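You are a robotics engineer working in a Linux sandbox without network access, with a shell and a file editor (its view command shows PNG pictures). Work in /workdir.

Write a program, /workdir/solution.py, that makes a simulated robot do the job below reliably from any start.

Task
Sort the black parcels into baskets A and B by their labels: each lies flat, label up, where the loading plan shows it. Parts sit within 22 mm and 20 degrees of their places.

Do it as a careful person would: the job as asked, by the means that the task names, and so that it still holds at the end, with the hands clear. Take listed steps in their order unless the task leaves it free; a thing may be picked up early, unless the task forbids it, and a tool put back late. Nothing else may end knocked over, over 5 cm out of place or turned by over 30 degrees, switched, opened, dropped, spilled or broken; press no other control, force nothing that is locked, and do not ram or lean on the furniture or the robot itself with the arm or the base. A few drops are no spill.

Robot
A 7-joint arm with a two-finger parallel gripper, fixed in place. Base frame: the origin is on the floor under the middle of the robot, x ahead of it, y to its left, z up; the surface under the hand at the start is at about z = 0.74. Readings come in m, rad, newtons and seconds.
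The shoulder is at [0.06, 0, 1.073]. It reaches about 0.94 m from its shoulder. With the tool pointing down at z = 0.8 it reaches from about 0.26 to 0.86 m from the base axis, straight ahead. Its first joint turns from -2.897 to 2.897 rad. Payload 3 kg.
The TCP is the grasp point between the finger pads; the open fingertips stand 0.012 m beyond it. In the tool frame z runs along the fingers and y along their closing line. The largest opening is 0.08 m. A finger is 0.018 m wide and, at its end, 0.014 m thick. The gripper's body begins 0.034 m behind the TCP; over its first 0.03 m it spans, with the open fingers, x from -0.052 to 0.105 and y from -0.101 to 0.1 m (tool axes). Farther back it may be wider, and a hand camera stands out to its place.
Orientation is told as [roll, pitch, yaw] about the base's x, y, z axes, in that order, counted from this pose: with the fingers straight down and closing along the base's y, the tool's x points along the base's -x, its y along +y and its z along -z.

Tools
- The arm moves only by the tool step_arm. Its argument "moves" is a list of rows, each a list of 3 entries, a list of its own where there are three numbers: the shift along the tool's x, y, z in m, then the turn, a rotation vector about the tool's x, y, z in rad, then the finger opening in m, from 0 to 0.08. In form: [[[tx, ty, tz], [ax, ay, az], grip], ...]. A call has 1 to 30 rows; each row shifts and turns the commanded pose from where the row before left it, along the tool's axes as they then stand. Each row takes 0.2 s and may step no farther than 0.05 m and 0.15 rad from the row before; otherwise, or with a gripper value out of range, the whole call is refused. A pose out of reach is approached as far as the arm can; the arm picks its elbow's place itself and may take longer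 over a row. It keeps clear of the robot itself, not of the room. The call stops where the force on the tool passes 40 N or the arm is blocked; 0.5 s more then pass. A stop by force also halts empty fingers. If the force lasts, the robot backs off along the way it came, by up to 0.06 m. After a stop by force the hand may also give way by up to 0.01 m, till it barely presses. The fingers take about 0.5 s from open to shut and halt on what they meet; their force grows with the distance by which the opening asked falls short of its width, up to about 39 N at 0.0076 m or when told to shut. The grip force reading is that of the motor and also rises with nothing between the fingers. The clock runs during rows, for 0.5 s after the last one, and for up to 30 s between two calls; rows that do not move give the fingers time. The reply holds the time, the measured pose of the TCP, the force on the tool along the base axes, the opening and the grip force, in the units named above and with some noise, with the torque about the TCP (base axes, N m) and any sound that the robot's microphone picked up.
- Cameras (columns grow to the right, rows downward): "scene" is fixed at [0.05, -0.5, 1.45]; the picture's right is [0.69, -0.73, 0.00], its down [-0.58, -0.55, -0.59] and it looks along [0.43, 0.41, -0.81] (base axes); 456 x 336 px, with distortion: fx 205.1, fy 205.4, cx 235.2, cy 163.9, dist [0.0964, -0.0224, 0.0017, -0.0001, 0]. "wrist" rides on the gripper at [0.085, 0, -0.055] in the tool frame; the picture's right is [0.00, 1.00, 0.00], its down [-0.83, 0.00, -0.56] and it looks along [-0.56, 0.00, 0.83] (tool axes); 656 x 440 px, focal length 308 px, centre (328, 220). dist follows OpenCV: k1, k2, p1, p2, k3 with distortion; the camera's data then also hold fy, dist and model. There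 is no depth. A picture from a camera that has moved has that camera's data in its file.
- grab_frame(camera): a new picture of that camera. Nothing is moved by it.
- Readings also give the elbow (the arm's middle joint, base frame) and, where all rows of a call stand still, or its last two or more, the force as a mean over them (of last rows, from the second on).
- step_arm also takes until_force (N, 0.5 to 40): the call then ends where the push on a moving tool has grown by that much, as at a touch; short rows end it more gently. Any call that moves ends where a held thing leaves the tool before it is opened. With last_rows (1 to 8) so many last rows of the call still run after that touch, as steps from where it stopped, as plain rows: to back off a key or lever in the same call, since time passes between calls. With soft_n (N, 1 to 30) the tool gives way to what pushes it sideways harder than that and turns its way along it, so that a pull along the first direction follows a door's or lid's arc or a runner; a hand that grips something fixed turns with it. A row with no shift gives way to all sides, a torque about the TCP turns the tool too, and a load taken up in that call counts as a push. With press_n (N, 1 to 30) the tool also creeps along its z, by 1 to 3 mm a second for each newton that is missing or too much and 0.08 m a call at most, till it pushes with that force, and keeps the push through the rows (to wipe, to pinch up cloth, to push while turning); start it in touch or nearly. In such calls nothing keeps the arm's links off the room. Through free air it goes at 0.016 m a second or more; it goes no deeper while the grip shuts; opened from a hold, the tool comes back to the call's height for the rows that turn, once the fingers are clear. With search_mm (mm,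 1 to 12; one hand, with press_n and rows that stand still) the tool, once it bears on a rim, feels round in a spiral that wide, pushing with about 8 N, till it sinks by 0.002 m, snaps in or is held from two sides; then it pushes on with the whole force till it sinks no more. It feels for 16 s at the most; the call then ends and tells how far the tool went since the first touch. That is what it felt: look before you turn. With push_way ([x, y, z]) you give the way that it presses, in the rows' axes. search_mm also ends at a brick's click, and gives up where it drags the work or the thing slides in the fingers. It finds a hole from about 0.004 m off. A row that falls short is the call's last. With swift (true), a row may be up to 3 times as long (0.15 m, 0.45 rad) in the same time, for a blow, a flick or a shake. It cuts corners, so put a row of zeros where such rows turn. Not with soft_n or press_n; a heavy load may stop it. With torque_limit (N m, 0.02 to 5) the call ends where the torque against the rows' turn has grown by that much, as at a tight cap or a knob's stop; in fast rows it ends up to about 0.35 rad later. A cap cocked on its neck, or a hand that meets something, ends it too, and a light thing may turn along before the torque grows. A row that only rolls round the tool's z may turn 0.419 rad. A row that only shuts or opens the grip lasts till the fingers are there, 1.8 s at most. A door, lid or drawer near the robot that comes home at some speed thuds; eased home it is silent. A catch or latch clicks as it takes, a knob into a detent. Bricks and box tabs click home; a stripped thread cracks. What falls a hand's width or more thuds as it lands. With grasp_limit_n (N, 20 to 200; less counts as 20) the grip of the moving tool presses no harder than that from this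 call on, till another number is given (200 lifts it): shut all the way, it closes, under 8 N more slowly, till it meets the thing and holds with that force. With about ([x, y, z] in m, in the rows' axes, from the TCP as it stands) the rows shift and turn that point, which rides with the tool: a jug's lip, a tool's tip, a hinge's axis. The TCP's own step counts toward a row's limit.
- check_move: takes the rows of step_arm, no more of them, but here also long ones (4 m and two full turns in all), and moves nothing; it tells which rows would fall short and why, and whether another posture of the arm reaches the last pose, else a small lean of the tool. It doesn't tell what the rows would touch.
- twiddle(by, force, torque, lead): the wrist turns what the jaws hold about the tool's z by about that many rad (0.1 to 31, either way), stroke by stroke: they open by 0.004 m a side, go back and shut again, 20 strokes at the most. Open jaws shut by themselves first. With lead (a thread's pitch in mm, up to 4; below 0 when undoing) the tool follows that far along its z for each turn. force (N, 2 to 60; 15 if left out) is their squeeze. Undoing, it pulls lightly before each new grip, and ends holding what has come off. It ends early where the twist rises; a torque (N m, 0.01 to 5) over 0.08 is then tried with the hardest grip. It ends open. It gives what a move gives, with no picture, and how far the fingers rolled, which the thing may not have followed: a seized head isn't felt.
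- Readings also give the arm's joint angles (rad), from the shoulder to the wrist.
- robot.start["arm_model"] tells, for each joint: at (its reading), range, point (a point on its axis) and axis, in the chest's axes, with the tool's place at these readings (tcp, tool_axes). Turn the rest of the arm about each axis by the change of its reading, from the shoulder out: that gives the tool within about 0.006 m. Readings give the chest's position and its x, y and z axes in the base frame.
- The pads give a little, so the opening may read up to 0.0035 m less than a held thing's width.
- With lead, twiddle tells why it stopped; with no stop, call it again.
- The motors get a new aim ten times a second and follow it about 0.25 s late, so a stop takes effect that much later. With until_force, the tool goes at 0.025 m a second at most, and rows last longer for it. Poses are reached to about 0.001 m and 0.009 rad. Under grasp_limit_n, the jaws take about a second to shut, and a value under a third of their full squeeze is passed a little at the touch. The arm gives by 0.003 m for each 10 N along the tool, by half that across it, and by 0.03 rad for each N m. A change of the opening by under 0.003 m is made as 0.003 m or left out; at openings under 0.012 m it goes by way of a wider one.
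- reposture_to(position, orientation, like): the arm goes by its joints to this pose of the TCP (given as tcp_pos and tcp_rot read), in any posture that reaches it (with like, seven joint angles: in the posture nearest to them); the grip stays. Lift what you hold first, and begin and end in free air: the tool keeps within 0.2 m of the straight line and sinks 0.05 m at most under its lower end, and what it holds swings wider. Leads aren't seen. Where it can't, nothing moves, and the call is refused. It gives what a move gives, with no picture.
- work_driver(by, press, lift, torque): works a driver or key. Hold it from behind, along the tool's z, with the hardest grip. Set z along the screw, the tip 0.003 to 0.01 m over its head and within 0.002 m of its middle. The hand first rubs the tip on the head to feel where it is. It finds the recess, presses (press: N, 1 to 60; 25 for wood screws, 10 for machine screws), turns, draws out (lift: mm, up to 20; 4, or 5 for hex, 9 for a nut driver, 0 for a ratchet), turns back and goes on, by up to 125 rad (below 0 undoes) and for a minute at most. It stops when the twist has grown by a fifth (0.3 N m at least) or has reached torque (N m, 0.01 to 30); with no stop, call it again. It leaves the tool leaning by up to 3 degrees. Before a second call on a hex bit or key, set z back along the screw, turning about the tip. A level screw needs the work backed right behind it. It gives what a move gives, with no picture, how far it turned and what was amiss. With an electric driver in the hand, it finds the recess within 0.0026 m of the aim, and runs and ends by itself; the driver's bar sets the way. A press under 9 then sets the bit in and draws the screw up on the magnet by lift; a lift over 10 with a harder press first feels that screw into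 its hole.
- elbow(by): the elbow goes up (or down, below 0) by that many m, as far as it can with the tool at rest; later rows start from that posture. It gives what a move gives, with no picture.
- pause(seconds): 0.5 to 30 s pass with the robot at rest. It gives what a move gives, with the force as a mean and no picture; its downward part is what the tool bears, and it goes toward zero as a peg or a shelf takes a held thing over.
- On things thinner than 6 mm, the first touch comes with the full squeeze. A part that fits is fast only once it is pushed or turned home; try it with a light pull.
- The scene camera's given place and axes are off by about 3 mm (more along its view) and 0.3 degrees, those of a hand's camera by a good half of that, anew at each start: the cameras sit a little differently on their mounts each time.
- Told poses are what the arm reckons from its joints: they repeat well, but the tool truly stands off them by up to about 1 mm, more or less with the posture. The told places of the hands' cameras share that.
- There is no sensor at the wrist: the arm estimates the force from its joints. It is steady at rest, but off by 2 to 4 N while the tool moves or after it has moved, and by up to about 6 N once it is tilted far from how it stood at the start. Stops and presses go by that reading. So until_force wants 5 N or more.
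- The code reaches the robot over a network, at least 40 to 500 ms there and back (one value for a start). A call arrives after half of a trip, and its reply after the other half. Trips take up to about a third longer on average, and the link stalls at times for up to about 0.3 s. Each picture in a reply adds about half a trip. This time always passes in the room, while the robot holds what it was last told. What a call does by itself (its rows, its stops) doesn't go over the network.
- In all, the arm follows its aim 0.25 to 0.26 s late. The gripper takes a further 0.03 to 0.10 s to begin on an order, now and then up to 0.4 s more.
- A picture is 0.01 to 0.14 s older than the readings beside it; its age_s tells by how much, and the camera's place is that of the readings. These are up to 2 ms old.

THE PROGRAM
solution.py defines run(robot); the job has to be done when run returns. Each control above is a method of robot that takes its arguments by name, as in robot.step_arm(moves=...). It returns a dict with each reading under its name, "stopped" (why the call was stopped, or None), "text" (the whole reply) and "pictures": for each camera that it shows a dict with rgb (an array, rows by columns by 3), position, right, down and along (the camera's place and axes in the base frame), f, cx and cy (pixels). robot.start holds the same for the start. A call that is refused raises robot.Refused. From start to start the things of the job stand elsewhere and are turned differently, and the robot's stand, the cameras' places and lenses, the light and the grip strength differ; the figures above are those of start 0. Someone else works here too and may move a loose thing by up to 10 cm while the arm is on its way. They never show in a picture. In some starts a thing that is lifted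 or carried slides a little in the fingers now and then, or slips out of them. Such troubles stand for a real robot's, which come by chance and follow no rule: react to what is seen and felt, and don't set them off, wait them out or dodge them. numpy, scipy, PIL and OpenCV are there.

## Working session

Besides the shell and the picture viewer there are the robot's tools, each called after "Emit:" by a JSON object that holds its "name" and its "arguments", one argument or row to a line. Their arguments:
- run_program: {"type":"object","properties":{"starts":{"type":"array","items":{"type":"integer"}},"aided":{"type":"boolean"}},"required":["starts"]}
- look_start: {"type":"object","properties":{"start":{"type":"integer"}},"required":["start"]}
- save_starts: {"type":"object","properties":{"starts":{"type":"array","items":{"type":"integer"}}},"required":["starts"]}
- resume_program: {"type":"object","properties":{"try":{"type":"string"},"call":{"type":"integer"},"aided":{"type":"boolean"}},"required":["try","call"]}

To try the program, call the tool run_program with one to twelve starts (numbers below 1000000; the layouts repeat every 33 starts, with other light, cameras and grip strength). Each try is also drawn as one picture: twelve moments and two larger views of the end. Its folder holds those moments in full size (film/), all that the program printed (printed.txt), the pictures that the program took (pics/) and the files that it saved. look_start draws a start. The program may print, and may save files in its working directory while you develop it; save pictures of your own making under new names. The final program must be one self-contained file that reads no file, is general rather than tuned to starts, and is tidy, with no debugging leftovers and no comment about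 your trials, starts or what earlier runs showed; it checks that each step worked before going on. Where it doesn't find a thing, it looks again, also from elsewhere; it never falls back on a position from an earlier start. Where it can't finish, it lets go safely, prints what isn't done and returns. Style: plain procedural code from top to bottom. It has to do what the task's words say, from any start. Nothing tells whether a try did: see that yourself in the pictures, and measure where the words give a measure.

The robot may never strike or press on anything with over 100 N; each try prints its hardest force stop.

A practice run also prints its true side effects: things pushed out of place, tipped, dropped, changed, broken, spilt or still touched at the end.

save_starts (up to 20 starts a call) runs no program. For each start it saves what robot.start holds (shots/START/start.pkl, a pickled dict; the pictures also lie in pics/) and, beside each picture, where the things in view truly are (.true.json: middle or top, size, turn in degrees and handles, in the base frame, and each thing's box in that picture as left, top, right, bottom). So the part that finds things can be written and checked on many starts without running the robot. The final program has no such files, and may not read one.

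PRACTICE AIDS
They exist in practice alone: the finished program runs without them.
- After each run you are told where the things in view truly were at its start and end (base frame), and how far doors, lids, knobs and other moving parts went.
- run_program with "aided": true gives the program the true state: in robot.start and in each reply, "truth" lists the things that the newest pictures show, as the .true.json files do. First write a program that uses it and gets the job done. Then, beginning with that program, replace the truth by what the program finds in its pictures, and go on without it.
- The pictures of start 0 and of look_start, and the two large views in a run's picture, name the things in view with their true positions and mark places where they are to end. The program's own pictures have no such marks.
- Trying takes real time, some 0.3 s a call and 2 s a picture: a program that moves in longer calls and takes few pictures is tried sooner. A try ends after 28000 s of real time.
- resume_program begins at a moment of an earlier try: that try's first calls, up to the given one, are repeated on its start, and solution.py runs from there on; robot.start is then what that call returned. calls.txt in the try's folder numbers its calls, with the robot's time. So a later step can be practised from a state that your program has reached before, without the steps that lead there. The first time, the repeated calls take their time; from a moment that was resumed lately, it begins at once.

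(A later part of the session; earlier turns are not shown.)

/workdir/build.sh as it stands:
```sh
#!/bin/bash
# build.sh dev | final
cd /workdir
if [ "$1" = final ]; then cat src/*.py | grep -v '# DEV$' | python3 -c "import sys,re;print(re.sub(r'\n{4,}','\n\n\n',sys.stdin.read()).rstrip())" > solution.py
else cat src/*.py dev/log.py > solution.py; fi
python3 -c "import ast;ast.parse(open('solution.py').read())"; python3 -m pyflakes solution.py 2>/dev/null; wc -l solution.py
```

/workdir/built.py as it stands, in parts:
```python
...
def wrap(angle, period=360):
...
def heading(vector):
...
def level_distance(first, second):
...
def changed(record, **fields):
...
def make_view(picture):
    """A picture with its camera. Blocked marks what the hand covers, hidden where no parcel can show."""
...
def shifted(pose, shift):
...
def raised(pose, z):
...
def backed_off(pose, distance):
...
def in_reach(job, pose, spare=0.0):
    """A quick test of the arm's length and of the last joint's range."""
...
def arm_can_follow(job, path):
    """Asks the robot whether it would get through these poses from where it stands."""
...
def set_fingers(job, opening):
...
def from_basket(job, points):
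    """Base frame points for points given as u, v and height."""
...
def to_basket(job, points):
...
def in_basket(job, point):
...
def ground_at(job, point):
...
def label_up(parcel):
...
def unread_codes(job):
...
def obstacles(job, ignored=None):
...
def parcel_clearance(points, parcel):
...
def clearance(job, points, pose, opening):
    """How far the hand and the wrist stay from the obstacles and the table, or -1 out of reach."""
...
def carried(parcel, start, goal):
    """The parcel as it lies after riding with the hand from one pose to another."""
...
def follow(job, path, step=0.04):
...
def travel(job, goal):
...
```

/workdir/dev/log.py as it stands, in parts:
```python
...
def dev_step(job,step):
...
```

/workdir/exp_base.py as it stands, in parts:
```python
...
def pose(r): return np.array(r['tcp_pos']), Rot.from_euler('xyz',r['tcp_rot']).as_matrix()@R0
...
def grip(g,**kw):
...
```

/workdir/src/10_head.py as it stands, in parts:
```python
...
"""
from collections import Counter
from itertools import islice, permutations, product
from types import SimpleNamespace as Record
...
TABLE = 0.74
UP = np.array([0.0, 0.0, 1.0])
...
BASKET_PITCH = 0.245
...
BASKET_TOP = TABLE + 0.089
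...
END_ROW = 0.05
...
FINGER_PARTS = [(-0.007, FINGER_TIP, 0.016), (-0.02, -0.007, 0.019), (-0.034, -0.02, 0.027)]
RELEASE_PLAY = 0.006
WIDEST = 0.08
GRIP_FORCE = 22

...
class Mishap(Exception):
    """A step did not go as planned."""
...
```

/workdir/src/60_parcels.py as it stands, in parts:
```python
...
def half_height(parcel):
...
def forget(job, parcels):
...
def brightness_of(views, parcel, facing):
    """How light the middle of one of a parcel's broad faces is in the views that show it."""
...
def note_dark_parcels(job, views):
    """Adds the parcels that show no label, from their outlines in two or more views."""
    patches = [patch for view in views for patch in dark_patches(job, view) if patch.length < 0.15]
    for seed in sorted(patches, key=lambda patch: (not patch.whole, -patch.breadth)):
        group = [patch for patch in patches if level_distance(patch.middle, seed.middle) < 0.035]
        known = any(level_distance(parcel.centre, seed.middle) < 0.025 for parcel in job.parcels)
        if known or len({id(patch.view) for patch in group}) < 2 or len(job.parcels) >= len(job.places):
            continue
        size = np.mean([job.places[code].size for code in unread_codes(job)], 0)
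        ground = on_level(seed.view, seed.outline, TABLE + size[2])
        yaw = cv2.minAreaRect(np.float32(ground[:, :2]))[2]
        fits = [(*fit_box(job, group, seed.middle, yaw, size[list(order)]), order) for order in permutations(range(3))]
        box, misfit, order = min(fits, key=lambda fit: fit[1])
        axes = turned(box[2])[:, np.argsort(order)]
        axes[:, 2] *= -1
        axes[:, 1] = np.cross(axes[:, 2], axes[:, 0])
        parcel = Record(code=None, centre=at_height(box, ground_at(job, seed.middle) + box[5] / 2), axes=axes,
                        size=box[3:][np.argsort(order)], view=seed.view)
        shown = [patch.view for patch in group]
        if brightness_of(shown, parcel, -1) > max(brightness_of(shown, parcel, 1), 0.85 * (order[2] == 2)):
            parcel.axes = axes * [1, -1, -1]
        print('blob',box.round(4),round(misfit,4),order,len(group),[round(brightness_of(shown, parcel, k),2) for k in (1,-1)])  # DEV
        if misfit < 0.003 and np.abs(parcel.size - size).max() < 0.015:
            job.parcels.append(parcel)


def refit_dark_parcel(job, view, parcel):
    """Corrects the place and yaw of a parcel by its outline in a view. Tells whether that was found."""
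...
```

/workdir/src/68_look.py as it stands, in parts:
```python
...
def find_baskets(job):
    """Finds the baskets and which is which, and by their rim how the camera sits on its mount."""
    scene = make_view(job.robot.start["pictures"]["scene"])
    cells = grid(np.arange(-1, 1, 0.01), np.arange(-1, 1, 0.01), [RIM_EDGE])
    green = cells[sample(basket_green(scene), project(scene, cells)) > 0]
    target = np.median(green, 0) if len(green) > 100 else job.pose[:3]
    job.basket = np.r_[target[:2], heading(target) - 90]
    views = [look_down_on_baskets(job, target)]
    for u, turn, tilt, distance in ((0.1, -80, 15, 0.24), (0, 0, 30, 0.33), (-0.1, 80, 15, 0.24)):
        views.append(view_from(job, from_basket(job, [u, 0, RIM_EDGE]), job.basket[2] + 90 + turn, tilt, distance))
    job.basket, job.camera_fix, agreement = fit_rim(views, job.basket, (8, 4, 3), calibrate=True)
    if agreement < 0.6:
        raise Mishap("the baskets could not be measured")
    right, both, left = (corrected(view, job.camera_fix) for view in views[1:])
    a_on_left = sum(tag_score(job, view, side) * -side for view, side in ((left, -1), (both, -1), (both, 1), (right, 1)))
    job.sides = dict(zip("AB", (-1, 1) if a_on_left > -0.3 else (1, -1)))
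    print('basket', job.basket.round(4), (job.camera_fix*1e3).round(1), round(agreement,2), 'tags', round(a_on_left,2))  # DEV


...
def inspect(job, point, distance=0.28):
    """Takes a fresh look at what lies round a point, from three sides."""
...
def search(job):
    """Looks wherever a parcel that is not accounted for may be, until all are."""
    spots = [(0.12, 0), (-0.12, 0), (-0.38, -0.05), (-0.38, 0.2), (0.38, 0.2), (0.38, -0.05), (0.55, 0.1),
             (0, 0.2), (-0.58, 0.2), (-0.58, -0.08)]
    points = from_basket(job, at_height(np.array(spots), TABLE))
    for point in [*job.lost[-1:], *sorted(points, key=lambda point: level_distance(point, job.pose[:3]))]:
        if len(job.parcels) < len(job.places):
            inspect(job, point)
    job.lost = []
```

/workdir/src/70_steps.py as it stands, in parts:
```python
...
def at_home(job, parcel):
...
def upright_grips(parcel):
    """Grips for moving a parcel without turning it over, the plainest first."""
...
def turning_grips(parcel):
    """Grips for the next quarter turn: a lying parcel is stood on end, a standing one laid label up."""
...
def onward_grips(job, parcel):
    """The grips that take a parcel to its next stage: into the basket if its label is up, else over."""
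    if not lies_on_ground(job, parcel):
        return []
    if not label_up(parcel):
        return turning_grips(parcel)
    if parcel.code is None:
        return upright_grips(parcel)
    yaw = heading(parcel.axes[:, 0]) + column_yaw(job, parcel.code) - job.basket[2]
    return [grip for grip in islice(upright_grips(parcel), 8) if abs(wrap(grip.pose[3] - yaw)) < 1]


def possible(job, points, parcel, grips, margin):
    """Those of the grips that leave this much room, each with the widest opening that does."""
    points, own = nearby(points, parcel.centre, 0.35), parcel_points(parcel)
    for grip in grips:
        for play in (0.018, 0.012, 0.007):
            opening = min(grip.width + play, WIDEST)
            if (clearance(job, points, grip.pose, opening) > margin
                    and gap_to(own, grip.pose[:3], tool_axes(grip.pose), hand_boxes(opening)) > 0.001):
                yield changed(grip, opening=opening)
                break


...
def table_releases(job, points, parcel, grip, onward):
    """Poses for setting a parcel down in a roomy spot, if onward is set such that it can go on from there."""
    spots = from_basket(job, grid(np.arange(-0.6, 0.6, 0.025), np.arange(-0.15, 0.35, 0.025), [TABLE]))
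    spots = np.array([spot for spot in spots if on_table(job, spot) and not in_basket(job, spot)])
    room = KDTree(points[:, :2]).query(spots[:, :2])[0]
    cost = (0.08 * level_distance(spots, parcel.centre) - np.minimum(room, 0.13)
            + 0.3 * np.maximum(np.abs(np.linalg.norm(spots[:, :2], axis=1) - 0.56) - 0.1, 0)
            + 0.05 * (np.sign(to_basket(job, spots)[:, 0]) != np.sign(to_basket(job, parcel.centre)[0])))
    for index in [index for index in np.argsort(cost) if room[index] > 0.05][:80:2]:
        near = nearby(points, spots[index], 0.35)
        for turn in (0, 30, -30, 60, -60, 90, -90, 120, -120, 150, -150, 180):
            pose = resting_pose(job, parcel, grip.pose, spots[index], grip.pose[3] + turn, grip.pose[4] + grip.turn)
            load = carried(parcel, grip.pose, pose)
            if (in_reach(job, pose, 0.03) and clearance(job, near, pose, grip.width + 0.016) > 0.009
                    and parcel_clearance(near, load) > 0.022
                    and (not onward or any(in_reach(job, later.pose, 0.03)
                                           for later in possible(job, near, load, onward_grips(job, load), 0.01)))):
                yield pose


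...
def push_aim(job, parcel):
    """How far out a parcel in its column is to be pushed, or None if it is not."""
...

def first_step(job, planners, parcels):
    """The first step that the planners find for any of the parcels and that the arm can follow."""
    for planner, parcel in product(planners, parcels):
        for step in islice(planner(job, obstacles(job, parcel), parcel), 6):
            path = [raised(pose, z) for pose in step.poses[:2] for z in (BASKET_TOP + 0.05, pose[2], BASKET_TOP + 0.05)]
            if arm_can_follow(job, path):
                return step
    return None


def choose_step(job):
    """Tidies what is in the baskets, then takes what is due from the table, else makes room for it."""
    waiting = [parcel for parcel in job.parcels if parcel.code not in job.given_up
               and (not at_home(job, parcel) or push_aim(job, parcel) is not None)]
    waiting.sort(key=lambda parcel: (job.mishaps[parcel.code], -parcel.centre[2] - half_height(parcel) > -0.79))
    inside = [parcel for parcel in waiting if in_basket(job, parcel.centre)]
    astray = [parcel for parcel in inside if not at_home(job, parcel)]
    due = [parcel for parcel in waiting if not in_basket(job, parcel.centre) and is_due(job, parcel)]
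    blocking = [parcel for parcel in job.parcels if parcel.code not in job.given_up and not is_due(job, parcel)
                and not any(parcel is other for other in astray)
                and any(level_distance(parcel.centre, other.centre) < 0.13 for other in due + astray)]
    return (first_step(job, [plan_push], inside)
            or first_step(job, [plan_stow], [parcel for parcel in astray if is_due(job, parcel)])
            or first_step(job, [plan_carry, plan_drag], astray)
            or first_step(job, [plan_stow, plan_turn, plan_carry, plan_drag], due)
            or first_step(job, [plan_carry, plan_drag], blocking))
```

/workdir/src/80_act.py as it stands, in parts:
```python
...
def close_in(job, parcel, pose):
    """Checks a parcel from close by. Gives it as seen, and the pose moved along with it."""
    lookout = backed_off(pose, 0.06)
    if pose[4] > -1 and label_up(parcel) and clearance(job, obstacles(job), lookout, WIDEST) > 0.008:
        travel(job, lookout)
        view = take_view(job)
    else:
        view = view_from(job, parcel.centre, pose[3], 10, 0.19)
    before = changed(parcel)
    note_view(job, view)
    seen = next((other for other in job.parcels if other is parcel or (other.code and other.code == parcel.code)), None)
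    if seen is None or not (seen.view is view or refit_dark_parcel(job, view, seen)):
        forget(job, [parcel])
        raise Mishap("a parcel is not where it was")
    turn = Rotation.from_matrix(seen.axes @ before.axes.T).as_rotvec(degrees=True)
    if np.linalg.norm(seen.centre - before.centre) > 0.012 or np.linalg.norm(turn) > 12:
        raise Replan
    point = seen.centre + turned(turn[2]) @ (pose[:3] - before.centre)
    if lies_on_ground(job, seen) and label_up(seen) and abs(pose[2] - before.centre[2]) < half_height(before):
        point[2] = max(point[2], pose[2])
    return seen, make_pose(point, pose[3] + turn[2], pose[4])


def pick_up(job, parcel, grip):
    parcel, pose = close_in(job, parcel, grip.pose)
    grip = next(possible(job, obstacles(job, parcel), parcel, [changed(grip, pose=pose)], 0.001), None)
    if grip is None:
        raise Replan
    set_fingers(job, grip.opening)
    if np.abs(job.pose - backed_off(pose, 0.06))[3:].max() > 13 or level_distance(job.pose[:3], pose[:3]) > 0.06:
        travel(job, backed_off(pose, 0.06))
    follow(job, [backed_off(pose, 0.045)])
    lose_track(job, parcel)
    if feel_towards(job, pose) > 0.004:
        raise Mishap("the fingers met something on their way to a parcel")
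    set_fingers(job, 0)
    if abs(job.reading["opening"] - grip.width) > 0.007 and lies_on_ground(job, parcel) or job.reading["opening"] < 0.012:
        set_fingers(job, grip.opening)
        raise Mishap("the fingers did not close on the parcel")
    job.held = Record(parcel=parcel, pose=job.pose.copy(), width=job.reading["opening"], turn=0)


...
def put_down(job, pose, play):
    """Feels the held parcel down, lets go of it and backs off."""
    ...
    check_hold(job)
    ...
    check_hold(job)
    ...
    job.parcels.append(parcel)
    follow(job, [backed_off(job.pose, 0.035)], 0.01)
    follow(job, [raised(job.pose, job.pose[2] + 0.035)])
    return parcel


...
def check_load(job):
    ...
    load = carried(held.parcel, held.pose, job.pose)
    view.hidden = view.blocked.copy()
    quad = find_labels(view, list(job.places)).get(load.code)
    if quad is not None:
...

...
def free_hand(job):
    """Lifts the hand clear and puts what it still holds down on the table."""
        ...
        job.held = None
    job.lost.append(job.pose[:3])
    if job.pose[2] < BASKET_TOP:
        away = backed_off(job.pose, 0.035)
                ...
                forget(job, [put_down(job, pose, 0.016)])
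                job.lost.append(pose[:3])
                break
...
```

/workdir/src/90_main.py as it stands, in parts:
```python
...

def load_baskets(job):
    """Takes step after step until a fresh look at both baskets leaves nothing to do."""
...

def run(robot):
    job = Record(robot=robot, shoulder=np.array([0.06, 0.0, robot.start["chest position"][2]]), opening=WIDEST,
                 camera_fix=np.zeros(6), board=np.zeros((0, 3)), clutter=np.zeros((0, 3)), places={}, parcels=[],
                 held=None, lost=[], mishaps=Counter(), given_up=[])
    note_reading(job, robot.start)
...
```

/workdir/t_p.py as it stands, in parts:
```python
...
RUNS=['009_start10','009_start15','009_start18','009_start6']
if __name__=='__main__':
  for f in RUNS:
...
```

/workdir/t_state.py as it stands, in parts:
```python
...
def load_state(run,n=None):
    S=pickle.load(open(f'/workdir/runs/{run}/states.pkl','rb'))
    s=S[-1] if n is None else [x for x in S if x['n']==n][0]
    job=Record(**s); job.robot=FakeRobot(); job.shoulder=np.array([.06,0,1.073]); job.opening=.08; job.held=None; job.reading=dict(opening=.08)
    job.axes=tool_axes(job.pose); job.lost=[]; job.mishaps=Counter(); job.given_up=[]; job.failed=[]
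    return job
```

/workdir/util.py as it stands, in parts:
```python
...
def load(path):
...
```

View /workdir/v/a.png

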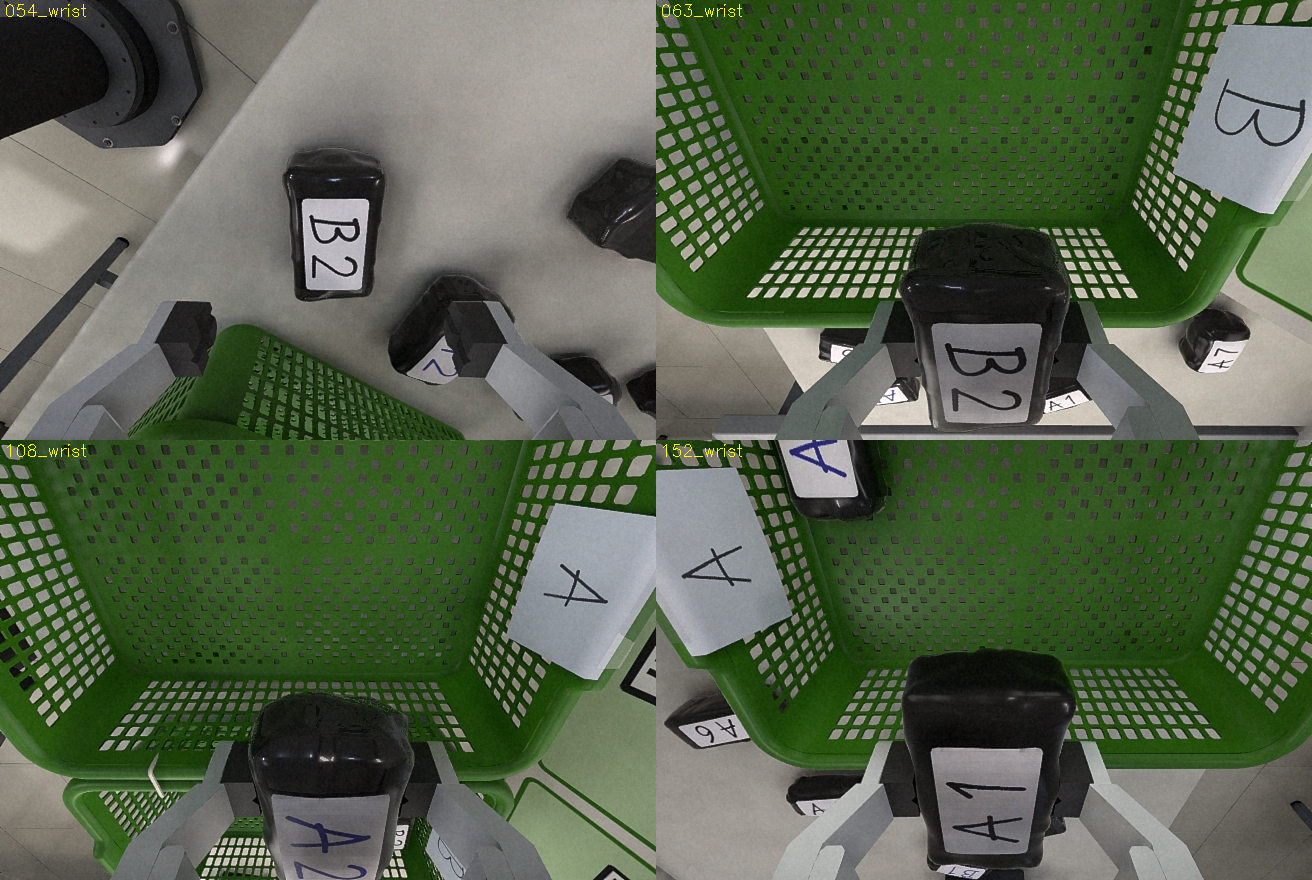

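```bash
cd /workdir && python3 - <<'EOF'
import re
def sub(f,a,b,n=1):
    s=open(f).read(); assert s.count(a)>=1,(f,a); open(f,'w').write(s.replace(a,b) if n==0 else s.replace(a,b,n))
sub('src/10_head.py','from collections import Counter\n','')
sub('src/10_head.py','RELEASE_PLAY = 0.006\n','RELEASE_PLAY = 0.006\nSTAND_OFF = 0.045\n')
# approach checks
sub('src/70_steps.py','''def possible(job, points, parcel, grips, margin):
    """Those of the grips that leave this much room, each with the widest opening that does."""''','''def way_in(pose):
    """Poses that the hand passes when it comes to a pose or leaves it, empty or loaded."""
    away = backed_off(pose, STAND_OFF)
    return [pose, backed_off(pose, STAND_OFF / 2), away, shifted(away, 0.06 * UP), shifted(pose, 0.06 * UP)]


def has_room(job, points, pose, opening, margin):
    return all(in_reach(job, passed, 0.006) and clearance(job, points, passed, opening) > margin
               for passed in way_in(pose))


def possible(job, points, parcel, grips, margin):
    """Those of the grips that leave this much room, each with the widest opening that does."""''')
sub('src/70_steps.py','''            if (clearance(job, points, grip.pose, opening) > margin
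''','''            if (has_room(job, points, grip.pose, opening, margin)
''')
sub('src/70_steps.py','''            if (in_reach(job, pose, 0.03) and clearance(job, near, pose, grip.width + 0.016) > 0.009
                    and parcel_clearance(near, load) > 0.022
                    and (not onward or any(in_reach(job, later.pose, 0.03)
''','''            if (in_reach(job, pose, 0.03) and has_room(job, near, pose, grip.width + 0.016, 0.009)
                    and parcel_clearance(near, load) > 0.022
                    and (not onward or any(in_reach(job, backed_off(later.pose, STAND_OFF), 0.025)
''')
sub('src/70_steps.py','''def first_step(job, planners, parcels):
    """The first step that the planners find for any of the parcels and that the arm can follow."""
    for planner, parcel in product(planners, parcels):
        for step in islice(planner(job, obstacles(job, parcel), parcel), 6):
            path = [raised(pose, z) for pose in step.poses[:2] for z in (BASKET_TOP + 0.05, pose[2], BASKET_TOP + 0.05)]
            if arm_can_follow(job, path):
                return step
    return None
''','''def failed_before(job, step):
    """Whether much the same step has gone wrong twice."""
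    return sum(other.action is step.action and level_distance(other.poses[0][:3], step.poses[0][:3]) < 0.008
               and np.abs(other.poses[0][3:] - step.poses[0][3:]).max() < 8 for other in job.failed) > 1


def first_step(job, planners, parcels):
    """The first step that the planners find for any of the parcels and that the arm can follow."""
    for planner, parcel in product(planners, parcels):
        steps = (step for step in planner(job, obstacles(job, parcel), parcel) if not failed_before(job, step))
        for step in islice(steps, 6):
            path = [way_in(pose)[index] for pose in step.poses[:2] for index in (3, 2, 0, 4)]
            if arm_can_follow(job, path):
                return step
    return None
''')
sub('src/70_steps.py','''    waiting.sort(key=lambda parcel: (job.mishaps[parcel.code], -parcel.centre[2] - half_height(parcel) > -0.79))
''','''    waiting.sort(key=lambda parcel: parcel.centre[2] + half_height(parcel) < TABLE + 0.05)
''')
sub('src/70_steps.py','''    return (first_step(job, [plan_push], inside)
            or first_step''','''    tall = [parcel for parcel in due if parcel.centre[2] + half_height(parcel) > TABLE + 0.05]
    return (first_step(job, [plan_push], inside)
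            or first_step(job, [plan_turn], tall)
            or first_step''')
sub('src/70_steps.py','''    waiting.sort(key=lambda parcel: parcel.centre[2] + half_height(parcel) < TABLE + 0.05)
''','''    waiting.sort(key=lambda parcel: -parcel.centre[2] - half_height(parcel))
''')
# lying unread parcels count as label down
sub('src/60_parcels.py','''        if brightness_of(shown, parcel, -1) > max(brightness_of(shown, parcel, 1), 0.85 * (order[2] == 2)):''','''        if order[2] != 2 and brightness_of(shown, parcel, -1) > brightness_of(shown, parcel, 1):''')
sub('src/70_steps.py','''    if parcel.code is None:
        return upright_grips(parcel)
''','')
# acting
sub('src/80_act.py','''    seen = next((other for other in job.parcels if other is parcel or (other.code and other.code == parcel.code)), None)
    if seen is None or not (seen.view is view or refit_dark_parcel(job, view, seen)):
        forget(job, [parcel])
        raise Mishap("a parcel is not where it was")
''','''    seen = next((other for other in job.parcels if other is parcel or (other.code and other.code == parcel.code)), None)
    if seen is None and any(other.view is view and level_distance(other.centre, before.centre) < 0.027
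                            for other in job.parcels):
        raise Replan
    if seen is None or not (seen.view is view or refit_dark_parcel(job, view, seen)):
        forget(job, [parcel])
        raise Mishap("a parcel is not where it was")
''')
sub('src/80_act.py','''    if np.abs(job.pose - backed_off(pose, 0.06))[3:].max() > 13 or level_distance(job.pose[:3], pose[:3]) > 0.06:
        travel(job, backed_off(pose, 0.06))
    follow(job, [backed_off(pose, 0.045)])
''','''    travel(job, backed_off(pose, STAND_OFF))
''')
sub('src/80_act.py','''    follow(job, [backed_off(job.pose, 0.035)], 0.01)
    follow(job, [raised(job.pose, job.pose[2] + 0.035)])
''','''    follow(job, way_in(job.pose)[2:4], 0.015)
''')
sub('src/80_act.py','''    view.hidden = view.blocked.copy()
''','')
sub('src/80_act.py','''    job.lost.append(job.pose[:3])
''','''    job.doubts.append(job.pose[:3])
''')
sub('src/80_act.py','job.lost.append(pose[:3])','job.doubts.append(pose[:3])')
sub('src/68_look.py','''    for point in [*job.lost[-1:], *sorted(points, key=lambda point: level_distance(point, job.pose[:3]))]:
        if len(job.parcels) < len(job.places):
            inspect(job, point)
    job.lost = []
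''','''    for point in sorted(points, key=lambda point: level_distance(point, job.pose[:3])):
        if len(job.parcels) < len(job.places):
            inspect(job, point)


def clear_doubts(job):
    """Looks at the places where something went wrong."""
    while job.doubts:
        point = job.doubts.pop()
        job.doubts = [other for other in job.doubts if level_distance(other, point) > 0.08]
        inspect(job, point)
''')
sub('src/68_look.py','make_view(job.robot.start["pictures"]["scene"])','make_view(job.robot.grab_frame(camera="scene")["pictures"]["scene"])')
s=open('src/90_main.py').read()
a=s.index('def load_baskets'); b=s.index('def run(robot)')
s=s[:a]+'''def give_up_on_one(job):
    """Stops waiting for an end row parcel, so that the others can be loaded. Tells whether there was one."""
    placed = [parcel.code for parcel in job.parcels if at_home(job, parcel)]
    missing = [code for code, place in job.places.items()
               if code not in placed + job.given_up and abs(place.v) > END_ROW]
    job.given_up += missing[:1]
    return bool(missing)


def load_baskets(job):
    """Takes step after step until a fresh look at both baskets leaves nothing to do."""
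    upset, checked, searches = False, False, 0
    for _ in range(8 * len(job.places)):
        step = None
        try:
            if upset:
                free_hand(job)
                upset = False
            clear_doubts(job)
            if len(job.parcels) < len(job.places) and searches < 3:
                search(job)
                searches += len(job.parcels) < len(job.places)
            step = choose_step(job)
            dev_step(job, step)  # DEV
            if step is not None:
                checked = False
                step.action(job, step)
            elif not checked:
                checked = True
                job.doubts = [parcel.centre for parcel in job.parcels if not in_basket(job, parcel.centre)]
                job.doubts += [from_basket(job, [side * BASKET_PITCH / 2, 0, 0]) for side in (-1, 1)]
            elif not give_up_on_one(job):
                return
        except Replan:
            print('replan')  # DEV
            set_fingers(job, WIDEST)
        except (Mishap, job.robot.Refused) as mishap:
            print(f"Trying again: {mishap}.")
            upset = True
            if step is not None:
                job.doubts.append(step.parcel.centre)
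                job.failed.append(step)


'''+s[b:]
s=s.replace('held=None, lost=[], mishaps=Counter(), given_up=[])','held=None, doubts=[], failed=[], given_up=[])')
open('src/90_main.py','w').write(s)
EOF
sed -i 's/job.lost=\[\]; job.mishaps=Counter(); /job.doubts=[]; /' t_state.py
./build.sh dev; cat > t_1.py <<'EOF'
from t_state import *
import time
for n in (43,190,290,407):
    job=load_state('010_start10',n)
    t=time.time(); step=choose_step(job)
    print(n,round(time.time()-t,1),step.action.__name__,step.parcel.code,[np.r_[to_basket(job,p[:3]),wrap(p[3]-job.basket[2]),p[4]] for p in step.poses])
EOF
python3 t_1.py
```

```text
1659 solution.py
43 0.1 stow A2 [array([-0.3113, -0.0378,  0.756 , 20.9898,  0.    ]), array([-0.0855,  0.027 ,  0.759 ,  0.    ,  0.    ])]
190 0.9 carry A7 [array([  0.3483,   0.2328,   0.759 ,  93.8939, -18.    ]), array([   0.3583,   -0.0944,    0.759 , -146.1061,  -18.    ])]
290 0.8 carry A7 [array([  0.3476,   0.2334,   0.759 ,  93.9724, -18.    ]), array([   0.3583,   -0.0944,    0.759 , -146.0276,  -18.    ])]
407 0.6 carry None [array([ -0.3794,  -0.095 ,   0.759 , -97.178 ,  45.    ]), array([   0.4555,   -0.0727,    0.7956, -157.178 ,  -45.    ])]
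```

Emit:
{"name": "run_program", "arguments": {
  "starts": [10,2,3,6]
}}

```text
start 10: the program crashed; ended at 492 s after 313 calls; force stops 0; side effects: none; picture: runs/011_start10/film.png
truly, at the start (base frame, m): route parcel middle [0.736, 0.201, 0.752], turned 78.0 degrees; route parcel middle [0.101, 0.628, 0.756], turned -24.0 degrees; route parcel middle [0.632, 0.23, 0.753], turned 23.0 degrees; route parcel middle [0.202, 0.827, 0.754], turned -128.0 degrees; route parcel middle [0.588, 0.063, 0.751], turned -120.0 degrees; route parcel middle [0.316, 0.786, 0.755], turned 59.0 degrees; route parcel middle [0.757, 0.365, 0.757], turned 139.0 degrees; route parcel middle [0.02, 0.835, 0.755], turned 21.0 degrees; route parcel middle [0.022, 0.565, 0.754], turned -3.0 degrees; route parcel middle [0.678, 0.121, 0.75], turned 118.0 degrees; route parcel middle [0.025, 0.72, 0.753], turned 69.0 degrees; route parcel middle [0.172, 0.722, 0.755], turned -71.0 degrees; route parcel middle [0.528, 0.117, 0.752], turned -153.0 degrees; double basket middle [0.339, 0.438, 0.785], turned -45.0 degrees
truly, at the end (base frame, m): route parcel middle [0.287, 0.628, 0.755], turned -45.0 degrees; route parcel middle [0.355, 0.56, 0.759], turned -44.0 degrees; route parcel middle [0.632, 0.23, 0.753], turned 23.0 degrees; route parcel middle [0.202, 0.827, 0.754], turned -128.0 degrees; route parcel middle [0.193, 0.532, 0.754], turned -45.0 degrees; route parcel middle [0.316, 0.786, 0.755], turned 59.0 degrees; route parcel middle [0.152, 0.49, 0.76], turned -45.0 degrees; route parcel middle [0.02, 0.835, 0.755], turned 21.0 degrees; route parcel middle [0.529, 0.387, 0.757], turned -44.0 degrees; route parcel middle [0.678, 0.121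, 0.75], turned 118.0 degrees; route parcel middle [0.605, 0.067, 0.777], turned -52.0 degrees; route parcel middle [0.172, 0.722, 0.755], turned -71.0 degrees; route parcel middle [0.433, 0.291, 0.755], turned -45.0 degrees; steel roller middle [0.946, -0.2, 0.764], turned -135.0 degrees; brake roller middle [0.977, -0.168, 0.764], turned 45.0 degrees
truly, parts that move: brown mailer right inner wall turns from 90 (shut) to 0 (open) degrees: 0 at the start, 0 to 0 on the way, 0 at the end
2
hover rim [-1.3  0.1 -0.2] 1.0
   #274 stopped: stopped in row 17: the force on the tool changed by as much as was asked; the commanded pose now lies on the row's line, as far along as the tool got [0.1997, 0.5403, 0.7594] [0.0, 1.2, -1.2]
== #282 t=433 cpu=19 n=13 push A5 [-169.  -26.  754.] yaw 1 up [0. 0. 1.] size [72. 45. 21.] | [(-169, 18, 759, -180, 0), (-169, -1, 759, -180, 0)]
== #294 t=451 cpu=21 n=13 carry None [-422.  -24.  753.] yaw 113 up [ 0.  0. -1.] size [72. 37. 26.] | [(-415, -42, 759, -67, 45), (444, -74, 796, -7, -45)]
refit [1.5 0. ] 0.8 [0.8 0.4 0.4] 0.0006
   #306 stopped: stopped in row 9: the force on the tool changed by as much as was asked; the commanded pose now lies on the row's line, as far along as the tool got [0.601, 0.0724, 0.796] [2.0, 2.2, 0.8]
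refit [0.8 0.4] -1.8 [0.6 0.2 0.1] 0.0006
Traceback (most recent call last):
  File "solution.py", line 1616, in run
    load_baskets(job)
    ~~~~~~~~~~~~^^^^^
  File "solution.py", line 1582, in load_baskets
    step = choose_step(job)
  File "solution.py", line 1368, in choose_step
    or first_step(job, [plan_turn], tall)
       ~~~~~~~~~~^^^^^^^^^^^^^^^^^^^^^^^^
  File "solution.py", line 1348, in first_step
    for step in islice(steps, 6):
                ~~~~~~^^^^^^^^^^
  File "solution.py", line 1347, in <genexpr>
    steps = (step for step in planner(job, obstacles(job, parcel), parcel) if not failed_before(job, step))
                              ~~~~~~~^^^^^^^^^^^^^^^^^^^^^^^^^^^^^^^^^^^^^
  File "solution.py", line 1253, in plan_turn
    for release in islice(table_releases(job, points, parcel, grip, True), 3):
                   ~~~~~~^^^^^^^^^^^^^^^^^^^^^^^^^^^^^^^^^^^^^^^^^^^^^^^^^^^^
  File "solution.py", line 1222, in table_releases
    for later in possible(job, near, load, onward_grips(job, load), 0.01)))):
                                           ~~~~~~~~~~~~^^^^^^^^^^^
  File "solution.py", line 1166, in onward_grips
    yaw = heading(parcel.axes[:, 0]) + column_yaw(job, parcel.code) - job.basket[2]
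                                       ~~~~~~~~~~^^^^^^^^^^^^^^^^^^
  File "solution.py", line 1131, in column_yaw
    return job.basket[2] + 180 * (job.places[code].spot[0] < 0)
                                  ~~~~~~~~~~^^^^^^
KeyError: None

start 2: the program crashed; ended at 525 s after 358 calls; force stops 0; side effects: none; picture: runs/011_start2/film.png
truly, at the start (base frame, m): route parcel middle [0.524, -0.506, 0.752], turned 45.0 degrees; route parcel middle [0.478, 0.254, 0.756], turned -93.0 degrees; route parcel middle [0.481, -0.376, 0.753], turned 8.0 degrees; route parcel middle [0.687, 0.415, 0.754], turned -33.0 degrees; route parcel middle [0.421, -0.525, 0.751], turned -151.0 degrees; route parcel middle [0.731, 0.234, 0.755], turned 27.0 degrees; route parcel middle [0.811, -0.451, 0.757], turned 140.0 degrees; route parcel middle [0.413, 0.388, 0.755], turned 172.0 degrees; route parcel middle [0.364, 0.29, 0.754], turned -26.0 degrees; route parcel middle [0.638, -0.389, 0.75], turned -125.0 degrees; route parcel middle [0.52, 0.381, 0.753], turned 24.0 degrees; route parcel middle [0.575, 0.292, 0.755], turned 86.0 degrees; route parcel middle [0.378, -0.446, 0.752], turned 7.0 degrees; double basket middle [0.5, -0.08, 0.785], turned -90.0 degrees; loading plan middle [0.799, -0.09, 0.873], turned -95.0 degrees
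truly, at the end (base frame, m): route parcel middle [0.596, 0.088, 0.755], turned -90.0 degrees; route parcel middle [0.596, -0.005, 0.759], turned -89.0 degrees; route parcel middle [0.481, -0.376, 0.753], turned 8.0 degrees; route parcel middle [0.527, -0.005, 0.757], turned -90.0 degrees; route parcel middle [0.421, -0.525, 0.751], turned -151.0 degrees; route parcel middle [0.461, -0.006, 0.758], turned -89.0 degrees; route parcel middle [0.811, -0.451, 0.757], turned 140.0 degrees; route parcel middle [0.596, -0.157, 0.758], turned -90.0 degrees; route parcel middle [0.597, -0.249, 0.757], turned -89.0 degrees; route parcel middle [0.638, -0.389, 0.75], turned -125.0 degrees; route parcel middle [0.425, 0.37, 0.777], turned 24.0 degrees; route parcel middle [0.575, 0.292, 0.755], turned 86.0 degrees; route parcel middle [0.463, -0.251, 0.755], turned -90.0 degrees; route label middle [0.481, 0.55, 0.815], turned -90.0 degrees; label feeder middle [0.521, 0.55, 0.777], turned -90.0 degrees; brown mailer right inner wall middle [0.453, 0.668, 0.741], turned to 0.0 degrees (shut 90.0, open 0.0)
truly, parts that move: brown mailer right inner wall turns from 90 (shut) to 0 (open) degrees: 0 at the start, 0 to 0 on the way, 0 at the end; brown mailer right lid wing turns from 90 (shut) to 0 (open) degrees: 0 at the start, 0 to 0 on the way, 0 at the end
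n hand: no label
hover rim [-0.8 -5.1 -1. ] 0.61
   #329 stopped: stopped in row 17: the force on the tool changed by as much as was asked; the commanded pose now lies on the row's line, as far along as the tool got [0.5269, -0.0065, 0.7601] [0.8, 1.1, 1.3]
   #337 short: row 11, 12, 13, 14 (row 11: joint 1 at its end (1 is at the shoulder); short by 0.012 m and 0.227 rad; another
== #338 t=485 cpu=22 n=13 carry None [-460.   20.  752.] yaw 113 up [ 0.  0. -1.] size [73. 37. 25.] | [(-453, 1, 759, -67, 45), (-447, -81, 797, 113, -45)]
refit [ 0.9 -1.2] 1.0 [0.3 0.2 0.2] 0.0006
   #351 stopped: stopped in row 9: the force on the tool changed by as much as was asked; the commanded pose now lies on the row's line, as far along as the tool got [0.4191, 0.3676, 0.7976] [0.9, 1.4, -0.3]
refit [-0.4 -0.1] 2.1 [0.8 0.4 0.1] 0.0007
Traceback (most recent call last):
  File "solution.py", line 1616, in run
    load_baskets(job)
    ~~~~~~~~~~~~^^^^^
  File "solution.py", line 1582, in load_baskets
    step = choose_step(job)
  File "solution.py", line 1368, in choose_step
    or first_step(job, [plan_turn], tall)
       ~~~~~~~~~~^^^^^^^^^^^^^^^^^^^^^^^^
  File "solution.py", line 1348, in first_step
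    for step in islice(steps, 6):
                ~~~~~~^^^^^^^^^^
  File "solution.py", line 1347, in <genexpr>
    steps = (step for step in planner(job, obstacles(job, parcel), parcel) if not failed_before(job, step))
                              ~~~~~~~^^^^^^^^^^^^^^^^^^^^^^^^^^^^^^^^^^^^^
  File "solution.py", line 1253, in plan_turn
    for release in islice(table_releases(job, points, parcel, grip, True), 3):
                   ~~~~~~^^^^^^^^^^^^^^^^^^^^^^^^^^^^^^^^^^^^^^^^^^^^^^^^^^^^
  File "solution.py", line 1222, in table_releases
    for later in possible(job, near, load, onward_grips(job, load), 0.01)))):
                                           ~~~~~~~~~~~~^^^^^^^^^^^
  File "solution.py", line 1166, in onward_grips
    yaw = heading(parcel.axes[:, 0]) + column_yaw(job, parcel.code) - job.basket[2]
                                       ~~~~~~~~~~^^^^^^^^^^^^^^^^^^
  File "solution.py", line 1131, in column_yaw
    return job.basket[2] + 180 * (job.places[code].spot[0] < 0)
                                  ~~~~~~~~~~^^^^^^
KeyError: None

start 3: the program crashed; ended at 418 s after 280 calls; force stops 0; side effects: none; picture: runs/011_start3/film.png
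truly, at the start (base frame, m): route parcel middle [0.748, 0.073, 0.752], turned 97.0 degrees; route parcel middle [0.14, 0.541, 0.756], turned -39.0 degrees; route parcel middle [0.604, 0.105, 0.753], turned 17.0 degrees; route parcel middle [0.063, 0.752, 0.754], turned 65.0 degrees; route parcel middle [0.633, -0.06, 0.751], turned -107.0 degrees; route parcel middle [0.248, 0.728, 0.755], turned 1.0 degrees; route parcel middle [0.769, 0.301, 0.757], turned 38.0 degrees; route parcel middle [-0.007, 0.558, 0.755], turned 3.0 degrees; route parcel middle [0.05, 0.464, 0.754], turned -5.0 degrees; route parcel middle [0.689, 0.21, 0.75], turned 52.0 degrees; route parcel middle [0.087, 0.654, 0.753], turned 80.0 degrees; route parcel middle [0.197, 0.626, 0.755], turned -73.0 degrees; route parcel middle [0.535, 0.033, 0.752], turned 122.0 degrees; double basket middle [0.375, 0.332, 0.785], turned -45.0 degrees; loading plan middle [0.631, 0.585, 0.873], turned -46.0 degrees
truly, at the end (base frame, m): route parcel middle [0.321, 0.521, 0.755], turned -45.0 degrees; route parcel middle [0.39, 0.453, 0.759], turned -44.0 degrees; route parcel middle [0.604, 0.105, 0.753], turned 17.0 degrees; route parcel middle [0.063, 0.752, 0.754], turned 65.0 degrees; route parcel middle [0.633, -0.06, 0.751], turned -107.0 degrees; route parcel middle [0.293, 0.357, 0.758], turned -44.0 degrees; route parcel middle [0.769, 0.301, 0.757], turned 38.0 degrees; route parcel middle [0.495, 0.345, 0.758], turned -45.0 degrees; route parcel middle [0.562, 0.281, 0.757], turned -44.0 degrees; route parcel middle [0.689, 0.21, 0.75], turned 52.0 degrees; route parcel middle [0.021, 0.578, 0.777], turned -130.0 degrees; route parcel middle [0.197, 0.626, 0.755], turned -73.0 degrees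; route parcel middle [0.469, 0.183, 0.755], turned -45.0 degrees; route label middle [-0.084, 0.764, 0.815], turned -45.0 degrees; label feeder middle [-0.056, 0.793, 0.777], turned -45.0 degrees; brown mailer right inner wall middle [-0.187, 0.828, 0.741], turned to 0.0 degrees (shut 90.0, open 0.0)
truly, parts that move: brown mailer right inner wall turns from 90 (shut) to 0 (open) degrees: 0 at the start, 0 to 0 on the way, 0 at the end
w 17: the force on the tool changed by as much as was asked; the commanded pose now lies on the row's line, as far along as the tool got [0.2724, 0.4696, 0.7594] [-2.9, -0.7, -3.0]
== #247 t=361 cpu=17 n=13 push A1 [-169.   25.  755.] yaw 0 up [0. 0. 1.] size [82. 41. 24.] | [(-169, -27, 759, -180, 0), (-169, 27, 759, -180, 0), (-169, -2, 759, -180, 0), (-169, 27, 759, -180, 0)]
== #262 t=385 cpu=17 n=13 carry None [-432.   25.  753.] yaw 125 up [ 0.  0. -1.] size [73. 37. 26.] | [(-420, 8, 759, -55, 45), (-426, -69, 797, -85, -45)]
refit [1.  0.1] -0.3 [0.5 0.4 0.3] 0.0006
   #273 stopped: stopped in row 9: the force on the tool changed by as much as was asked; the commanded pose now lies on the row's line, as far along as the tool got [0.0244, 0.5824, 0.7973] [-0.9, -0.6, -2.9]
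refit [ 0.4 -1.4] -1.5 [0.6 0.4 0.1] 0.0006
Traceback (most recent call last):
  File "solution.py", line 1616, in run
    load_baskets(job)
    ~~~~~~~~~~~~^^^^^
  File "solution.py", line 1582, in load_baskets
    step = choose_step(job)
  File "solution.py", line 1368, in choose_step
    or first_step(job, [plan_turn], tall)
       ~~~~~~~~~~^^^^^^^^^^^^^^^^^^^^^^^^
  File "solution.py", line 1348, in first_step
    for step in islice(steps, 6):
                ~~~~~~^^^^^^^^^^
  File "solution.py", line 1347, in <genexpr>
    steps = (step for step in planner(job, obstacles(job, parcel), parcel) if not failed_before(job, step))
                              ~~~~~~~^^^^^^^^^^^^^^^^^^^^^^^^^^^^^^^^^^^^^
  File "solution.py", line 1253, in plan_turn
    for release in islice(table_releases(job, points, parcel, grip, True), 3):
                   ~~~~~~^^^^^^^^^^^^^^^^^^^^^^^^^^^^^^^^^^^^^^^^^^^^^^^^^^^^
  File "solution.py", line 1222, in table_releases
    for later in possible(job, near, load, onward_grips(job, load), 0.01)))):
                                           ~~~~~~~~~~~~^^^^^^^^^^^
  File "solution.py", line 1166, in onward_grips
    yaw = heading(parcel.axes[:, 0]) + column_yaw(job, parcel.code) - job.basket[2]
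                                       ~~~~~~~~~~^^^^^^^^^^^^^^^^^^
  File "solution.py", line 1131, in column_yaw
    return job.basket[2] + 180 * (job.places[code].spot[0] < 0)
                                  ~~~~~~~~~~^^^^^^
KeyError: None

start 6: the program crashed; ended at 753 s after 433 calls; force stops 0; side effects: none; picture: runs/011_start6/film.png
truly, at the start (base frame, m): route parcel middle [0.768, 0.3, 0.752], turned 151.0 degrees; route parcel middle [0.021, 0.631, 0.756], turned -12.0 degrees; route parcel middle [0.525, 0.21, 0.753], turned 40.0 degrees; route parcel middle [0.052, 0.815, 0.754], turned 7.0 degrees; route parcel middle [0.621, 0.092, 0.751], turned -176.0 degrees; route parcel middle [0.226, 0.771, 0.755], turned -64.0 degrees; route parcel middle [0.595, 0.326, 0.757], turned 34.0 degrees; route parcel middle [-0.183, 0.67, 0.755], turned 102.0 degrees; route parcel middle [-0.071, 0.605, 0.754], turned -38.0 degrees; route parcel middle [0.635, 0.237, 0.75], turned 132.0 degrees; route parcel middle [-0.083, 0.749, 0.753], turned 12.0 degrees; route parcel middle [0.106, 0.725, 0.755], turned -66.0 degrees; route parcel middle [0.462, 0.123, 0.752], turned 44.0 degrees
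truly, at the end (base frame, m): route parcel middle [0.215, 0.629, 0.755], turned -45.0 degrees; route parcel middle [0.284, 0.558, 0.759], turned -45.0 degrees; route parcel middle [0.525, 0.21, 0.753], turned 40.0 degrees; route parcel middle [0.052, 0.815, 0.754], turned 7.0 degrees; route parcel middle [0.119, 0.533, 0.754], turned -45.0 degrees; route parcel middle [0.226, 0.771, 0.755], turned -64.0 degrees; route parcel middle [0.08, 0.488, 0.76], turned -44.0 degrees; route parcel middle [0.389, 0.453, 0.758], turned -45.0 degrees; route parcel middle [0.457, 0.388, 0.757], turned -44.0 degrees; route parcel middle [0.349, 0.411, 0.754], turned -45.0 degrees; route parcel middle [-0.085, 0.65, 0.777], turned -170.0 degrees; route parcel middle [0.106, 0.725, 0.755], turned -66.0 degrees; route parcel middle [0.361, 0.292, 0.755], turned -45.0 degrees; route label middle [-0.191, 0.87, 0.815], turned -45.0 degrees; label feeder middle [-0.162, 0.899, 0.777], turned -45.0 degrees; brown mailer right inner wall middle [-0.293, 0.934, 0.741], turned to 0.0 degrees (shut 90.0, open 0.0)
truly, parts that move: brown mailer right inner wall turns from 90 (shut) to 0 (open) degrees: 0 at the start, 0 to 0 on the way, 0 at the end
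 0.  0. -1.] size [73. 35. 26.] | [(-463, -19, 759, 56, 18), (-394, -92, 759, 56, 18)]
refit [ 0.  -0.4] 0.3 [0.2 0.7 0.2] 0.0006
   #406 stopped: stopped in row 9: the force on the tool changed by as much as was asked; the commanded pose now lies on the row's line, as far along as the tool got [-0.0773, 0.6533, 0.7582] [0.2, 1.0, 1.3]
refit [-0.1  1.8] -0.8 [1.  0.4 0.2] 0.0007
== #414 t=716 cpu=27 n=13 carry None [-402.  -98.  753.] yaw 55 up [-0. -0. -1.] size [73. 35. 26.] | [(-414, -115, 759, -125, 45), (-397, -95, 797, -125, -45)]
refit [ 1.2 -1.4] 0.8 [0.6 0.5 0.3] 0.0007
   #426 stopped: stopped in row 9: the force on the tool changed by as much as was asked; the commanded pose now lies on the row's line, as far along as the tool got [-0.08, 0.651, 0.7979] [0.7, -0.3, 1.2]
refit [-1.4 -0.6] 2.0 [0.2 1.4 0.1] 0.0007
Traceback (most recent call last):
  File "solution.py", line 1616, in run
    load_baskets(job)
    ~~~~~~~~~~~~^^^^^
  File "solution.py", line 1582, in load_baskets
    step = choose_step(job)
  File "solution.py", line 1368, in choose_step
    or first_step(job, [plan_turn], tall)
       ~~~~~~~~~~^^^^^^^^^^^^^^^^^^^^^^^^
  File "solution.py", line 1348, in first_step
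    for step in islice(steps, 6):
                ~~~~~~^^^^^^^^^^
  File "solution.py", line 1347, in <genexpr>
    steps = (step for step in planner(job, obstacles(job, parcel), parcel) if not failed_before(job, step))
                              ~~~~~~~^^^^^^^^^^^^^^^^^^^^^^^^^^^^^^^^^^^^^
  File "solution.py", line 1253, in plan_turn
    for release in islice(table_releases(job, points, parcel, grip, True), 3):
                   ~~~~~~^^^^^^^^^^^^^^^^^^^^^^^^^^^^^^^^^^^^^^^^^^^^^^^^^^^^
  File "solution.py", line 1222, in table_releases
    for later in possible(job, near, load, onward_grips(job, load), 0.01)))):
                                           ~~~~~~~~~~~~^^^^^^^^^^^
  File "solution.py", line 1166, in onward_grips
    yaw = heading(parcel.axes[:, 0]) + column_yaw(job, parcel.code) - job.basket[2]
                                       ~~~~~~~~~~^^^^^^^^^^^^^^^^^^
  File "solution.py", line 1131, in column_yaw
    return job.basket[2] + 180 * (job.places[code].spot[0] < 0)
                                  ~~~~~~~~~~^^^^^^
KeyError: None
```

```bash
cd /workdir && python3 - <<'EOF'
def sub(f,a,b,n=1):
    s=open(f).read(); assert s.count(a)>=1,(f,a); open(f,'w').write(s.replace(a,b) if n==0 else s.replace(a,b,n))
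sub('src/70_steps.py','''        return turning_grips(parcel)
''','''        return turning_grips(parcel)
    if parcel.code is None:
        return islice(upright_grips(parcel), 2)
''')
EOF
cat > t_sim.py <<'EOF'
from t_state import *
import time
def settle(job,parcel):
    vertical = parcel.axes[:, np.abs(parcel.axes[2]).argmax()]
    parcel.axes = Rotation.align_vectors([np.sign(vertical[2]) * UP], [vertical])[0].as_matrix() @ parcel.axes
    parcel.centre[2] = ground_at(job, parcel.centre) + half_height(parcel)
def simulate(job,verbose=True):
    log=[]
    for k in range(70):
        step=choose_step(job)
        if step is None: break
        p=step.parcel; name=step.action.__name__
        uv=lambda q:(to_basket(job,q[:3])*1e3).round()
        if verbose and name not in ('push',): print(name,p.code,uv(p.centre),'|',[(*uv(q).astype(int).tolist(),round(wrap(q[3]-job.basket[2])),round(q[4])) for q in step.poses])
        forget(job,[p])
        if name in('stow','carry'):
            q=carried(p,*step.poses); settle(job,q)
            if q.code is None and label_up(q):
                q.code=min(unread_codes(job),key=lambda c:np.abs(job.places[c].size[:2]-q.size[:2]).sum()); job.places[q.code].size[2]=q.size[2]; q.size=job.places[q.code].size.copy()
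            if name=='carry' and step.grip.turn: name='turn'
        elif name=='drag':
            q=changed(p,centre=p.centre+step.poses[1][:3]-step.poses[0][:3])
        else:
            pl=job.places[p.code]; q=changed(p,centre=from_basket(job,[to_basket(job,p.centre)[0],np.sign(pl.v)*push_aim(job,p),p.centre[2]]))
        job.parcels.append(q); log.append(name)
    from collections import Counter
    return [(p.code,(to_basket(job,p.centre)[:2]*1e3).round().tolist(),round(wrap(heading(p.axes[:,0])-job.basket[2]))) for p in job.parcels if not at_home(job,p)],dict(Counter(log))
if __name__=='__main__':
    for run in sys.argv[2:]:
        S=pickle.load(open(f'runs/{run}/states.pkl','rb'))
        job=load_state(run,S[0]['n']); t=time.time()
        print(run,len(job.parcels),*simulate(job,sys.argv[1]=='v'),round(time.time()-t))
EOF
./build.sh dev; nproc; python3 t_sim.py v 011_start10; python3 t_sim.py q 011_start2 011_start3 011_start6
```

```text
1661 solution.py
2
stow A2 [-302.  -34.  755.] | [(-311, -38, 756, 21, 0), (-85, 27, 759, 0, 0)]
stow B2 [-313. -136.  754.] | [(-313, -136, 756, 42, 0), (171, 27, 759, 0, 0)]
stow B6 [361. -94. 753.] | [(361, -94, 756, -108, 0), (170, -26, 759, 0, 0)]
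stow A1 [448. 113. 752.] | [(448, 113, 756, -57, 0), (-170, 26, 759, -180, 0)]
carry A7 [348. 243. 756.] | [(348, 243, 759, 93, -30), (375, 175, 759, 153, -30)]
stow A7 [375. 175. 756.] | [(375, 175, 757, 63, 0), (-170, -27, 760, -180, 0)]
stow A5 [441. -89. 751.] | [(441, -89, 756, 106, 0), (-170, -21, 759, -180, 0)]
carry None [-422.  -24.  753.] | [(-414, -42, 759, -67, 45), (420, -97, 796, -37, -45)]
carry None [ 425. -100.  776.] | [(430, -103, 796, 143, -45), (387, -84, 759, 53, 45)]
stow B4 [ 375. -100.  753.] | [(375, -100, 756, -127, 0), (170, 27, 759, 0, 0)]
carry A4 [-372.  178.  753.] | [(-373, 188, 759, -83, 35), (-376, -65, 759, -83, 35)]
stow A4 [-375.  -75.  753.] | [(-375, -75, 756, -83, 0), (-75, 27, 759, 0, 0)]
carry None [353.  61. 751.] | [(353, 61, 756, 157, 0), (375, -100, 756, 157, 0)]
carry None [ 375. -100.  751.] | [(382, -85, 759, 67, 45), (405, -106, 789, 127, -45)]
carry None [ 400. -100.  773.] | [(395, -94, 789, -53, -45), (385, -113, 759, -53, 45)]
stow A3 [ 375. -100.  751.] | [(375, -100, 756, 127, 0), (-170, 27, 759, -180, 0)]
drag B1 [-506.   54.  754.] | [(-503, 52, 782, 150, -17), (-439, -11, 782, 150, -17)]
stow B1 [-443.  -10.  754.] | [(-443, -10, 756, -114, 0), (75, 26, 759, -180, 0)]
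stow B3 [464.  15. 751.] | [(464, 15, 756, -17, 0), (75, 26, 759, -180, 0)]
drag B5 [-319.   82.  754.] | [(-319, 82, 780, 15, 0), (-369, 82, 780, 15, 0)]
stow B5 [-369.   82.  754.] | [(-369, 82, 756, 153, 0), (75, -28, 759, -180, 0)]
011_start10 13 [('A6', [-261.0, 230.0], 104)] {'stow': 12, 'push': 9, 'carry': 3, 'turn': 4, 'drag': 2} 12
011_start2 13 [] {'stow': 13, 'push': 9, 'carry': 5, 'turn': 4, 'drag': 1} 6
011_start3 13 [] {'stow': 13, 'push': 9, 'turn': 4, 'carry': 4, 'drag': 2} 6
011_start6 13 [('A6', [-265.0, 204.0], -19)] {'stow': 12, 'push': 9, 'carry': 5, 'turn': 4, 'drag': 2} 12
```

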